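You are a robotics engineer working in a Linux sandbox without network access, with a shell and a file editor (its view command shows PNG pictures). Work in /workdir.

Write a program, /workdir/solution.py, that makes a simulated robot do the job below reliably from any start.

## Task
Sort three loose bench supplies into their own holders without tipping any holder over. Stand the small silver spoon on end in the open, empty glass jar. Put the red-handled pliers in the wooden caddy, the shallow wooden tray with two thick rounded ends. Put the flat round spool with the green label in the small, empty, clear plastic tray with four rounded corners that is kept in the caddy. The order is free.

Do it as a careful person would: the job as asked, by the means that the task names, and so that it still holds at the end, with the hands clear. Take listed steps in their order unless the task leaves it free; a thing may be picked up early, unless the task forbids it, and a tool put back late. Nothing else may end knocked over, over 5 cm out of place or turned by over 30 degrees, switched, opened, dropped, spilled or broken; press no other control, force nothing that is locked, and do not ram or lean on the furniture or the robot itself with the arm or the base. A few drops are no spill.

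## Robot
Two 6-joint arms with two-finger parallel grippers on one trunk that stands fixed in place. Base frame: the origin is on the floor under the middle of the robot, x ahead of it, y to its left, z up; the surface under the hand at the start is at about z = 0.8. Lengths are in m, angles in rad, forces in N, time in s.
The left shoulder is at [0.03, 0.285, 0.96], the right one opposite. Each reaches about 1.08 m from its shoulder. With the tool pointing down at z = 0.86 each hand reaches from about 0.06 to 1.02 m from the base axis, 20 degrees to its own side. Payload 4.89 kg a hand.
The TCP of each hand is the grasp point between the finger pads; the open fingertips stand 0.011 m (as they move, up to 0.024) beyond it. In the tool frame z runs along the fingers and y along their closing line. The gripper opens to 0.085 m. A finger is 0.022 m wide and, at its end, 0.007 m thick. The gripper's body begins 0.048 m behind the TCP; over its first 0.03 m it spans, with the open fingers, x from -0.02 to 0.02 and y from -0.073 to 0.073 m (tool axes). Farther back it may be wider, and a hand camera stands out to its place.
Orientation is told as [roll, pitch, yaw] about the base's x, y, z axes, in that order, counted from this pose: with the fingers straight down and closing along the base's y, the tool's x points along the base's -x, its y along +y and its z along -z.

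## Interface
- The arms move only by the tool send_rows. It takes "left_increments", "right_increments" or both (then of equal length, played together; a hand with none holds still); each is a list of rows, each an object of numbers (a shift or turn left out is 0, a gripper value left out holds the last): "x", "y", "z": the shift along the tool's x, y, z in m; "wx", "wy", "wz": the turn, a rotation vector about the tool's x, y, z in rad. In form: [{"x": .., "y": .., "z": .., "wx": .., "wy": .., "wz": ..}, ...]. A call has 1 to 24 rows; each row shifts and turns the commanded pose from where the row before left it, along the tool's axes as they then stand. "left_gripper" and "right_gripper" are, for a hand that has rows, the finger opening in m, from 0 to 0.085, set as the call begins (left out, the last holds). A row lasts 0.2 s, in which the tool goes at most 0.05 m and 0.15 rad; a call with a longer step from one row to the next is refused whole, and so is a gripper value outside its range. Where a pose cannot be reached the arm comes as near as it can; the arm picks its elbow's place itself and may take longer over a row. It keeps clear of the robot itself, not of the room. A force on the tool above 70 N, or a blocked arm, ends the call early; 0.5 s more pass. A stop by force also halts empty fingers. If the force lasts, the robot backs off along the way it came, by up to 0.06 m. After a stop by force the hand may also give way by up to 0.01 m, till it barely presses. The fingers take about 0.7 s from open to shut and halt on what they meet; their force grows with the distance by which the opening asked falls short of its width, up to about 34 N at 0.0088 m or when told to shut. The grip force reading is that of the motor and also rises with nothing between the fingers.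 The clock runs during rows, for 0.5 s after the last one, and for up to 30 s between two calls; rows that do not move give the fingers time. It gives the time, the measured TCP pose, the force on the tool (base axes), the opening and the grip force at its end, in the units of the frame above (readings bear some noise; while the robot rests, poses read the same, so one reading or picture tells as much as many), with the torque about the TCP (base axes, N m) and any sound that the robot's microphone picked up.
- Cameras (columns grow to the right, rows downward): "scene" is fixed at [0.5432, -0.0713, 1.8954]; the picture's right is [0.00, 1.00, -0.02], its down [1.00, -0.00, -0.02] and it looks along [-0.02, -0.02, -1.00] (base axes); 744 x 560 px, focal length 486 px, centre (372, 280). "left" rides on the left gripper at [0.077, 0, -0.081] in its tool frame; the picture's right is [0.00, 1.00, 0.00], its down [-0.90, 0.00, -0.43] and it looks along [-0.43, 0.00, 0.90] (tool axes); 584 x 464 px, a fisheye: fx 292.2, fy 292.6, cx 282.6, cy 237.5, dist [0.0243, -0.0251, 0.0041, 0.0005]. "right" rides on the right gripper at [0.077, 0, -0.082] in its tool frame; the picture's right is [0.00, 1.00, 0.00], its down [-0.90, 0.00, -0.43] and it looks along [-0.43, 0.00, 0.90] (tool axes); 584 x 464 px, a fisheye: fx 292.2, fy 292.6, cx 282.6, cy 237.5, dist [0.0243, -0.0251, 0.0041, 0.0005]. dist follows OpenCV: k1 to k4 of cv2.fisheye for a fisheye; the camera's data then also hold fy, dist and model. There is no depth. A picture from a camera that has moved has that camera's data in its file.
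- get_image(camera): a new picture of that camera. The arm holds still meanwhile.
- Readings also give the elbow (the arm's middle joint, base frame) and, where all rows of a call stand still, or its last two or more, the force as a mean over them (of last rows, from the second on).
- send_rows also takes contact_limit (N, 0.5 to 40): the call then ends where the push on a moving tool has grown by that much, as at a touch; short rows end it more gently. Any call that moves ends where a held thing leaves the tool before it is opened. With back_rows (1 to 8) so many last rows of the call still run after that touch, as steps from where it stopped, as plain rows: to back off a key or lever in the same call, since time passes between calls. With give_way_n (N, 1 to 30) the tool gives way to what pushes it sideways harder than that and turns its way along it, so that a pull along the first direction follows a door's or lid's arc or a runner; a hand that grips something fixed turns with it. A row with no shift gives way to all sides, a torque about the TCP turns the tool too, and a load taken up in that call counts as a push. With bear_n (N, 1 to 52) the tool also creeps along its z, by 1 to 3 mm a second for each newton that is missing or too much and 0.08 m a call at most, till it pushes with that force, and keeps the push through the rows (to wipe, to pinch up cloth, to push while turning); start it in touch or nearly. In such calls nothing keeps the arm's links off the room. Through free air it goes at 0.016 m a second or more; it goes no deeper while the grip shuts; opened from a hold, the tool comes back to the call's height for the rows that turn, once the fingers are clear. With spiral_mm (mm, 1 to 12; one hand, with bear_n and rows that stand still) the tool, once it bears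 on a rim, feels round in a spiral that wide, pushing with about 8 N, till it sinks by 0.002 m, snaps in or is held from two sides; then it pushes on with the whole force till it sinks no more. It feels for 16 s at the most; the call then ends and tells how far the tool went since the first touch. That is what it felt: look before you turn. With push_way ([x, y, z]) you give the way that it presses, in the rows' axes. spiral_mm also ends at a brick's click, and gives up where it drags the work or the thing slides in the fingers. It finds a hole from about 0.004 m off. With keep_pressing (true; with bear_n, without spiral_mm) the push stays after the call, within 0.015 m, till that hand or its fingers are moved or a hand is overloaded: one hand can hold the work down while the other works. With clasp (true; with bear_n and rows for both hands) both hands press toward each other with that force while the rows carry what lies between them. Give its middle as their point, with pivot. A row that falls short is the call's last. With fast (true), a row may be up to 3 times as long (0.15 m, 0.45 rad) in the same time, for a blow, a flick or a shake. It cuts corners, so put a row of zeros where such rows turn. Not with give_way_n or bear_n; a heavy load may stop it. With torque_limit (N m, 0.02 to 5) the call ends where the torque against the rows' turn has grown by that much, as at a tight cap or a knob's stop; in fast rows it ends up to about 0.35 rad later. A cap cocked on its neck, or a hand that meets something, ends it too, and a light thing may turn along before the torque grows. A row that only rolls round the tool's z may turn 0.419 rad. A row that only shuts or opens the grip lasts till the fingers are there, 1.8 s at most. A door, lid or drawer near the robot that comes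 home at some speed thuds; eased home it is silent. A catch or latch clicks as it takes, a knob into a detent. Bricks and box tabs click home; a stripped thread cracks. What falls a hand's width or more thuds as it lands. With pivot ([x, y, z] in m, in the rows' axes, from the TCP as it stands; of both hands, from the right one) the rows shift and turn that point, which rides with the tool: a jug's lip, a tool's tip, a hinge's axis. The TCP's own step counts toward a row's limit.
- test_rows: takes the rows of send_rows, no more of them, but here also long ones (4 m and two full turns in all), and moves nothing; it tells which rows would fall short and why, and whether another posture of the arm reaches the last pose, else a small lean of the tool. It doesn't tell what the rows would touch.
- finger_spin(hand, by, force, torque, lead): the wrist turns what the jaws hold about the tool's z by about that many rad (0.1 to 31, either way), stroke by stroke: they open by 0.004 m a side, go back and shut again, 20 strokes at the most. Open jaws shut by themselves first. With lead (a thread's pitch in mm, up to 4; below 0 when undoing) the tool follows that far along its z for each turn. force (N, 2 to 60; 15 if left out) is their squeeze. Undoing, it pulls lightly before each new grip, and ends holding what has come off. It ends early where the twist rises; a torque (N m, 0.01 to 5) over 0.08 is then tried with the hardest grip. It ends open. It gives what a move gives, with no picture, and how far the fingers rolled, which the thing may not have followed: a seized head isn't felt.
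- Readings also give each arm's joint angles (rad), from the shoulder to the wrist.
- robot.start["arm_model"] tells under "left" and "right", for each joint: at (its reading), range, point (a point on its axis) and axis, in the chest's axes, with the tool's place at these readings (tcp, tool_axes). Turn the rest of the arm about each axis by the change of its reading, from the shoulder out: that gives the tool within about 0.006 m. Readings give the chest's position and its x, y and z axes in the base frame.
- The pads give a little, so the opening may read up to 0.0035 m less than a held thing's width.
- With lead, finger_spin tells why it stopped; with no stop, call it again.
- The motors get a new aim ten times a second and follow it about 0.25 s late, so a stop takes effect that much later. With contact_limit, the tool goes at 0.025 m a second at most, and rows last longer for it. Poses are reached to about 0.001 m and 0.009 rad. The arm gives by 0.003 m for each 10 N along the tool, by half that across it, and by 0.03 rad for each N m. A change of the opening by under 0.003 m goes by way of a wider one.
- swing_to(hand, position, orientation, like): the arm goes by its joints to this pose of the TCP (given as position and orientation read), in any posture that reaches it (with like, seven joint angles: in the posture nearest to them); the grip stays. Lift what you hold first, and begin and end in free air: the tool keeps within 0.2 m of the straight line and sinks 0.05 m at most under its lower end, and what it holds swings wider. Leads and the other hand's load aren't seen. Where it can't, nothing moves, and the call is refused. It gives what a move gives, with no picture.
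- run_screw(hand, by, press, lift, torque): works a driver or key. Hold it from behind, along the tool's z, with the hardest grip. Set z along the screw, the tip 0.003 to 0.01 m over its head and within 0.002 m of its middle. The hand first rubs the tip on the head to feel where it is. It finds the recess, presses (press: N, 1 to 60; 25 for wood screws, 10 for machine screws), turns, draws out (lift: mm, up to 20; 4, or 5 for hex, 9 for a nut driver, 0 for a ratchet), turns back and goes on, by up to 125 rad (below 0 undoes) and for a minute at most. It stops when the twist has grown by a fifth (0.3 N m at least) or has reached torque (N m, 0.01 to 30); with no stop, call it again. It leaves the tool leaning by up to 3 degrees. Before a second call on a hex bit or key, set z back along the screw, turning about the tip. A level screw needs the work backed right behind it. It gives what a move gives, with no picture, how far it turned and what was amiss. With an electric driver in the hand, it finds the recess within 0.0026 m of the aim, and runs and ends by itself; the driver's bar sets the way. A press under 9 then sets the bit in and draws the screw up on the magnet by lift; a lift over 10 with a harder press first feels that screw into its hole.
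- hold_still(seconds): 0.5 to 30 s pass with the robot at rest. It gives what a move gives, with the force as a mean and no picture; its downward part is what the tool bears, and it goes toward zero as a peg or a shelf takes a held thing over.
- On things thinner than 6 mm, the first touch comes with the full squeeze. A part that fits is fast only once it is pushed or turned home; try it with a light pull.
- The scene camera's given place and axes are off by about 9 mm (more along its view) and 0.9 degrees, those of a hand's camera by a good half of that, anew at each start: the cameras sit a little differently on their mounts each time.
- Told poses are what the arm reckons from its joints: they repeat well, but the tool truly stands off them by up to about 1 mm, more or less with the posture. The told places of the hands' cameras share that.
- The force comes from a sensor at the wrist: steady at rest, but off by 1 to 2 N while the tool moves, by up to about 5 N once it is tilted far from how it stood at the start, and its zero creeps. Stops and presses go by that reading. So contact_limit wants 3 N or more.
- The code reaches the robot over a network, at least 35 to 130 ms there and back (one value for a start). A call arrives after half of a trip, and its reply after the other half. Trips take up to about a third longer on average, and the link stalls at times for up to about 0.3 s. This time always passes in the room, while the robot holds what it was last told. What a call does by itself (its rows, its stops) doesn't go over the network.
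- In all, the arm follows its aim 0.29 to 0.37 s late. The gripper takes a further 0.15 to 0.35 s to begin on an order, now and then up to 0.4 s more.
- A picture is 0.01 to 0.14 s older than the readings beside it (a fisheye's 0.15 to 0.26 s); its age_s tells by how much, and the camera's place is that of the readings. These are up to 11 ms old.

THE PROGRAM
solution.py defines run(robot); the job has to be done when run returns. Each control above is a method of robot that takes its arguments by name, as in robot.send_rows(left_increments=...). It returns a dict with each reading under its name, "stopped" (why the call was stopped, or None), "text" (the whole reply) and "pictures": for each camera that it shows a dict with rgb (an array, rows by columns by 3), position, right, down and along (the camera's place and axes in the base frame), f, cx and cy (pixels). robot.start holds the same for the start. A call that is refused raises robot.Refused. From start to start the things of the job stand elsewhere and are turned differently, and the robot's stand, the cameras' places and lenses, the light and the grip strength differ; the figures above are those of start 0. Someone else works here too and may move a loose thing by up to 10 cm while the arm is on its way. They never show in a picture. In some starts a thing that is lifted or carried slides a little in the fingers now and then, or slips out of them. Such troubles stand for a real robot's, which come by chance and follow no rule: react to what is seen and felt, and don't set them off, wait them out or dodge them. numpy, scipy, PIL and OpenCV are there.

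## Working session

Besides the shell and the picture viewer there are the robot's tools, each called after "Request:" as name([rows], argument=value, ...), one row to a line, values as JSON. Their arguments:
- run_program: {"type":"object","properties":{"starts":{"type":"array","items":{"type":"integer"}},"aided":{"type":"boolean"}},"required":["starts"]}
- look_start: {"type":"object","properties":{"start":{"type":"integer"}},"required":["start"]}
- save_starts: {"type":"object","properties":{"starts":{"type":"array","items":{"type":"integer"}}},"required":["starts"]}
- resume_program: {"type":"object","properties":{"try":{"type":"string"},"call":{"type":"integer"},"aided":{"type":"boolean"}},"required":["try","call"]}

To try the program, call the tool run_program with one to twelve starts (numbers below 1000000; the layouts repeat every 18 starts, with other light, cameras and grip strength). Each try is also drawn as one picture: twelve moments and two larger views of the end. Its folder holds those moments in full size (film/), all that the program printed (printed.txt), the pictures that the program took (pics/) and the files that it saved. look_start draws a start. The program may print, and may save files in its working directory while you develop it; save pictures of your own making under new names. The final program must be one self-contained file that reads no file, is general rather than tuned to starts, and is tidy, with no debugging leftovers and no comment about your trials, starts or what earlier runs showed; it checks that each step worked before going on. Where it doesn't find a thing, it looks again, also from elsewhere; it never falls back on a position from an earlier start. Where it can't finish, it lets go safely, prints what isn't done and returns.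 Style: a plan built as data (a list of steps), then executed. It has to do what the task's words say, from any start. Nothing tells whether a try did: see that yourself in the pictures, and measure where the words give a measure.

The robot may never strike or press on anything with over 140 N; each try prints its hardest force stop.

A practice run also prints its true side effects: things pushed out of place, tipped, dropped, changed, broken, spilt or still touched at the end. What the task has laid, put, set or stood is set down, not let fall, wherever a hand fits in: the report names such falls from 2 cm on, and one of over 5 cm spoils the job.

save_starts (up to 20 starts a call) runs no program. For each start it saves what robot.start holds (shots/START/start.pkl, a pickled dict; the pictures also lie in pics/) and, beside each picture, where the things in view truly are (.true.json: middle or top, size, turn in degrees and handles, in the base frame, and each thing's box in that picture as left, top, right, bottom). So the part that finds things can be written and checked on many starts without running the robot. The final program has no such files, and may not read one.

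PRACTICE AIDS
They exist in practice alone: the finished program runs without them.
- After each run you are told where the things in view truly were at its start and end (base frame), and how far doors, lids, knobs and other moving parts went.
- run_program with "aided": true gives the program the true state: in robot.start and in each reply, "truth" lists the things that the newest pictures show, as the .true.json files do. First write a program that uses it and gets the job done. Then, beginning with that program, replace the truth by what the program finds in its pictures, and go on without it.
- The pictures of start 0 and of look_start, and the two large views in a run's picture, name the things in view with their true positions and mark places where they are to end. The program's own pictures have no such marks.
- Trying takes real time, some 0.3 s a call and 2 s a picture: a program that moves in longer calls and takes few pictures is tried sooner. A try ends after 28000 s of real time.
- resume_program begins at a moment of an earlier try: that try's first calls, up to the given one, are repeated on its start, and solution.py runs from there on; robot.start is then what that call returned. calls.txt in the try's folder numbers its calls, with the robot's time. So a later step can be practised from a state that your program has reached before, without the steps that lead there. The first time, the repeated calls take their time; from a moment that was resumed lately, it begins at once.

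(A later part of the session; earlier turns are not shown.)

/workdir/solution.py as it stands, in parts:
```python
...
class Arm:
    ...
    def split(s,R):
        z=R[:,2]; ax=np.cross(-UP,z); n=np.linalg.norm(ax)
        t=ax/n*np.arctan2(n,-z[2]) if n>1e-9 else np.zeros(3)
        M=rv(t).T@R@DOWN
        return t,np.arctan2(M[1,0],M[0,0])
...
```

```bash
mkdir -p /workdir/src && cd /workdir && cat > src/10_head.py <<'E'
import itertools

import cv2
import numpy as np
from scipy import ndimage
from scipy.optimize import least_squares, minimize
from scipy.spatial.transform import Rotation

UP = np.array([0.0, 0.0, 1.0])
DOWN = np.diag([-1.0, 1.0, -1.0])       # tool axes at orientation [0, 0, 0]
BENCH = 0.8
OPEN = 0.085
rad = np.radians


class Trouble(Exception):
    """A step did not have the effect that it should have."""


def unit(v):
    return v / np.linalg.norm(v, axis=-1, keepdims=True)


def turn(vector):
    return Rotation.from_rotvec(vector).as_matrix()


def heading(angle):
    return np.array([np.cos(angle), np.sin(angle), 0.0])


def tool_axes(camera_side, pitch=0.0, roll=0.0):
    """Fingers down with the camera toward a heading; a pitch above 0 points them to that side."""
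    return turn(UP * (camera_side + np.pi)) @ turn([0, pitch, 0]) @ turn([roll, 0, 0]) @ DOWN


def fingertip(width):
    """How far the fingertips stand beyond the TCP at this opening."""
    return np.sqrt(0.05715 ** 2 - (width / 2 - 0.0049) ** 2) - 0.0322

E
cat > src/20_arm.py <<'E'

# ---------------------------------------------------------------- the arm

class Linkage:
    """Closed-form kinematics of one arm, in its elbow-up posture."""

    def __init__(self, start, hand):
        model = start["arm_model"][hand]
        chest = np.array(start["chest position"])
        point, axis = np.array(model["point"]) + chest, np.array(model["axis"])
        side = axis[1]

        def planar(v):
            return np.linalg.norm(v - side * (v @ side))

        wrist = point[5] + axis[5] * ((point[6] - point[5]) @ axis[5])
        self.foot = point[0]
        self.offset = (wrist - self.foot) @ side
        self.upper, self.fore = planar(point[3] - point[1]), planar(point[4] - point[3])
        self.knuckle = planar(wrist - point[4])
        self.tool = np.linalg.norm(np.array(model["tcp"]) + chest - wrist)
        self.twist_limit = model["range"][6][1] - 0.11

    def wrist(self, position, along):
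        """The wrist's centre, the normal of the arm's plane and the axis of the last joint but one."""
        centre = position - self.tool * along
        x, y = (centre - self.foot)[:2]
        azimuth = np.arctan2(y, x) - np.arcsin(np.clip(self.offset / np.hypot(x, y), -1, 1))
        side = heading(azimuth + np.pi / 2)
        return centre, side, unit(np.cross(along, side))

    def twist(self, position, axes):
        out = self.wrist(position, axes[:, 2])[2]
        return np.arctan2(out @ axes[:, 1], -out @ axes[:, 0])

    def axes(self, position, along, twist):
        out = self.wrist(position, along)[2]
        x = -out * np.cos(twist) - np.cross(along, out) * np.sin(twist)
        return np.stack([x, np.cross(along, x), along], 1)

    def spheres(self, position, axes):
        """Rows of x, y, z, radius that cover the arm at this tool pose; None if it is out of reach."""
        centre, side, out = self.wrist(position, axes[:, 2])
        inner = centre - self.knuckle * out
        end = inner - self.offset * side
        span = np.linalg.norm(end - self.foot)
        bend = axes[:, 2] @ side * np.sign(self.offset)
        if (not 0.2 < span < self.upper + self.fore - 0.008 or not -0.85 < bend < 0.95
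                or abs(self.twist(position, axes)) > self.twist_limit
                or np.hypot(*(centre - self.foot)[:2]) < 0.27):
            return None
        line = (end - self.foot) / span
        near = (span ** 2 + self.upper ** 2 - self.fore ** 2) / (2 * span)
        elbow = self.foot + line * near + np.cross(line, side) * np.sqrt(self.upper ** 2 - near ** 2)
        shift = self.offset * side
        links = [(self.foot + shift, elbow + shift, 0.058), (elbow + shift, elbow, 0.06), (elbow, end, 0.044),
                 (end - 0.2 * shift, inner, 0.046), (inner - 0.02 * out, centre, 0.046),
                 (centre - 0.02 * axes[:, 2], centre + 0.1 * axes[:, 2], 0.044)]
        return np.vstack([np.c_[np.linspace(a, b, 2 + int(np.linalg.norm(b - a) / 0.03)),
                                np.full(2 + int(np.linalg.norm(b - a) / 0.03), r)] for a, b, r in links])


class Arm:
    """Moves one hand and keeps its latest readings."""

    def __init__(self, robot, hand):
        self.robot, self.hand = robot, hand
        self.linkage = Linkage(robot.start, hand)
        self.read(robot.start)

    def read(self, reply):
        self.position = np.array(reply[self.hand + "_position"])
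        self.axes = Rotation.from_euler("xyz", reply[self.hand + "_orientation"]).as_matrix() @ DOWN
        self.width = reply[self.hand + "_width"]
        self.stopped = reply["stopped"]
        self.reply = reply  #DEV

    def send(self, rows, width=None, **options):
        options[self.hand + "_increments"] = rows
        if width is not None:
            options[self.hand + "_gripper"] = float(np.clip(width, 0, OPEN))
        self.read(self.robot.send_rows(**options))

    def line(self, position, axes, step, origin=None):
        """Poses along a straight line of the TCP, on which the last joint turns evenly."""
        p0, r0 = origin or (self.position, self.axes)
        t0, t1 = self.linkage.twist(p0, r0), self.linkage.twist(position, axes)
        swing = np.arccos(np.clip(r0[:, 2] @ axes[:, 2], -1, 1))
        count = int(max(1, np.ceil(np.linalg.norm(position - p0) / step),
                        np.ceil((np.hypot(t1 - t0, swing) + np.linalg.norm(position - p0)) / min(0.12, 5 * step))))
        poses = []
        for u in np.linspace(0, 1, count + 1):
            p = p0 + u * (position - p0)
            poses.append((p, self.linkage.axes(p, unit(r0[:, 2] + u * (axes[:, 2] - r0[:, 2])), t0 + u * (t1 - t0))))
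        return poses

    def move(self, position, axes=None, step=0.035, width=None, touch=None):
        """Go along a straight line; tells whether the move was stopped, as by a touch."""
        poses = self.line(np.array(position, float), self.axes if axes is None else axes, step)
        rows = [dict(zip(("x", "y", "z", "wx", "wy", "wz"),
                         map(float, [*ra.T @ (b - a), *Rotation.from_matrix(ra.T @ rb).as_rotvec()])))
                for (a, ra), (b, rb) in zip(poses, poses[1:])]
        options = {"contact_limit": touch} if touch else {}
        for first in range(0, len(rows), 24):
            self.send(rows[first:first + 24], width, **options)
            if self.stopped:
                break
        dbg("move", self.hand[0], len(rows), self.position, "err", np.round((self.position - position) * 1e3, 1), np.round(Rotation.from_matrix(self.axes @ poses[-1][1].T).as_rotvec(), 3), "w", self.width, "F", self.reply[self.hand + "_contact_force"], "t", self.reply["clock"], (self.stopped or "")[:90], [l for l in self.reply["text"].split("\n") if "sound" in l or "short" in l] or "")  #DEV
        return bool(self.stopped)

    def grip(self, width):
        self.send([{}], width)
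        dbg("grip", width, "->", self.width, self.reply[self.hand + "_grip_force"], "F", self.reply[self.hand + "_contact_force"], "t", self.reply["clock"], self.stopped or "", [l for l in self.reply["text"].split("\n") if "sound" in l] or "")  #DEV

    def picture(self):
        """A picture from the hand's camera, once the arm has come to rest."""
        self.read(self.robot.hold_still(seconds=0.5))
        return self.robot.get_image(camera=self.hand)["pictures"][self.hand]

E
cat > src/15_dev.py <<'E'
def dbg(*a):  #DEV
    print(*a)  #DEV
E
cat src/10_head.py src/15_dev.py src/20_arm.py - > solution.py <<'E'
def run(robot):
    import pickle
    L=Arm(robot,'left'); a=Arm(robot,'right')
    L.move([0.35,0.72,1.2],tool_axes(rad(230)),step=0.045)
    out=[]
    V=[(0.32,-0.30,1.14,-90,0),(0.55,-0.27,1.10,-90,10),(0.78,-0.25,1.12,-90,0),(0.80,-0.08,1.10,180,0),(0.62,-0.12,1.14,180,-15),(0.42,-0.17,1.12,180,20),
       (0.50,0.17,1.12,180,15),(0.33,0.13,1.12,150,-5),(0.28,-0.05,1.12,90,0),(0.48,-0.02,1.14,90,-15),(0.68,-0.03,1.12,90,10),(0.58,-0.36,1.14,50,0)]
    for x,y,z,side,pitch in V:
        R=tool_axes(rad(side),rad(pitch)); p=np.array([x,y,z])-R@[0.077,0,-0.082]
        print('reach',a.linkage.spheres(p,R) is not None, a.linkage.twist(p,R))
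        a.move(p,R,step=0.045)
        print(a.reply['right_joint angles'],a.reply['right_elbow'])
        pic=a.picture(); print(a.position)
        out.append(dict(pic=pic,p=a.position,R=a.axes,w=a.width))
    a.move([0.35,-0.7,1.2],tool_axes(rad(130)),step=0.045)
    sc=robot.get_image(camera='scene')['pictures']['scene']
    pickle.dump(dict(views=out,scene=sc),open('survey.pkl','wb'))
E
python3 - <<'E'
import pickle,numpy as np,solution as S
d=pickle.load(open('shots/0/start.pkl','rb'))
for h in('left','right'):
    k=S.Linkage(d,h); print(vars(k))
    p=np.array(d[h+'_position']); print(k.twist(p,S.DOWN),k.axes(p,-S.UP,k.twist(p,S.DOWN)).round(3))
    R=S.tool_axes(1.0,0.4,0.2); print(abs(k.axes(p,R[:,2],k.twist(p,R))-R).max())
    s=k.spheres(p,S.DOWN); print(len(s), s[s[:,2].argmax()],d[h+'_elbow'])
print(S.tool_axes(0,0.3).round(2))
for x,y,z,side,pitch in [(0.32,-0.30,1.14,-90,0),(0.55,-0.27,1.10,-90,10),(0.78,-0.25,1.12,-90,0),(0.80,-0.08,1.10,180,0),(0.62,-0.12,1.14,180,-15),(0.42,-0.17,1.12,180,20),(0.50,0.17,1.12,180,15),(0.33,0.13,1.12,150,-5),(0.28,-0.05,1.12,90,0),(0.48,-0.02,1.14,90,-15),(0.68,-0.03,1.12,90,10),(0.58,-0.36,1.14,50,0)]:
    R=S.tool_axes(S.rad(side),S.rad(pitch)); p=np.array([x,y,z])-R@[0.077,0,-0.082]; print(p.round(3),k.spheres(p,R) is not None,k.twist(p,R))
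E
```

```text
{'foot': array([0.0599, 0.4199, 0.96  ]), 'offset': np.float64(-0.13397752), 'upper': np.float64(0.4250436083436391), 'fore': np.float64(0.39193189253450644), 'knuckle': np.float64(0.10005686024912681), 'tool': np.float64(0.24202001258444858), 'twist_limit': 2.9443300000000003}
-0.22199800294787372 [[-1.  0. -0.]
 [ 0.  1. -0.]
 [ 0. -0. -1.]]
2.220446049250313e-16
56 [0.5324     0.1759     1.43092001 0.044     ] [0.0811, 0.408, 1.384]
{'foot': array([ 0.0599, -0.4201,  0.96  ]), 'offset': np.float64(0.13397616), 'upper': np.float64(0.42499225995293316), 'fore': np.float64(0.3920286453749897), 'knuckle': np.float64(0.10001347439988383), 'tool': np.float64(0.24208000986197645), 'twist_limit': 2.9443300000000003}
-0.004450795344778608 [[-1. -0. -0.]
 [-0.  1. -0.]
 [ 0.  0. -1.]]
1.6653345369377348e-16
56 [ 0.08298893 -0.28622528  1.38439662  0.058     ] [0.083, -0.4131, 1.384]
[[ 0.96 -0.    0.3 ]
 [-0.   -1.   -0.  ]
 [ 0.3   0.   -0.96]]
[ 0.32  -0.223  1.058] True -1.3453735569357408
[ 0.55  -0.208  1.006] True -1.3348398369703292
[ 0.78  -0.173  1.038] True -1.4171406721925845
[ 0.877 -0.08   1.018] False 0.24245695159351907
[ 0.716 -0.12   1.081] True 0.2568505569956947
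[ 0.464 -0.17   1.017] True 0.2138412637972582
[0.553 0.17  1.021] True 0.6325913794225736
[0.403 0.088 1.045] True 1.313754992965246
[ 0.28  -0.127  1.038] True 2.1233045254235714
[ 0.48  -0.116  1.081] True 2.060799459694864
[ 0.68  -0.092  1.026] True 1.8096441754968107
[ 0.531 -0.419  1.058] True 1.9826152770309782
```

```bash
cd /workdir; sed -i 's/(0.80,-0.08,1.10,180,0)/(0.76,-0.10,1.10,180,0)/' solution.py
```

```text
(no output)
```

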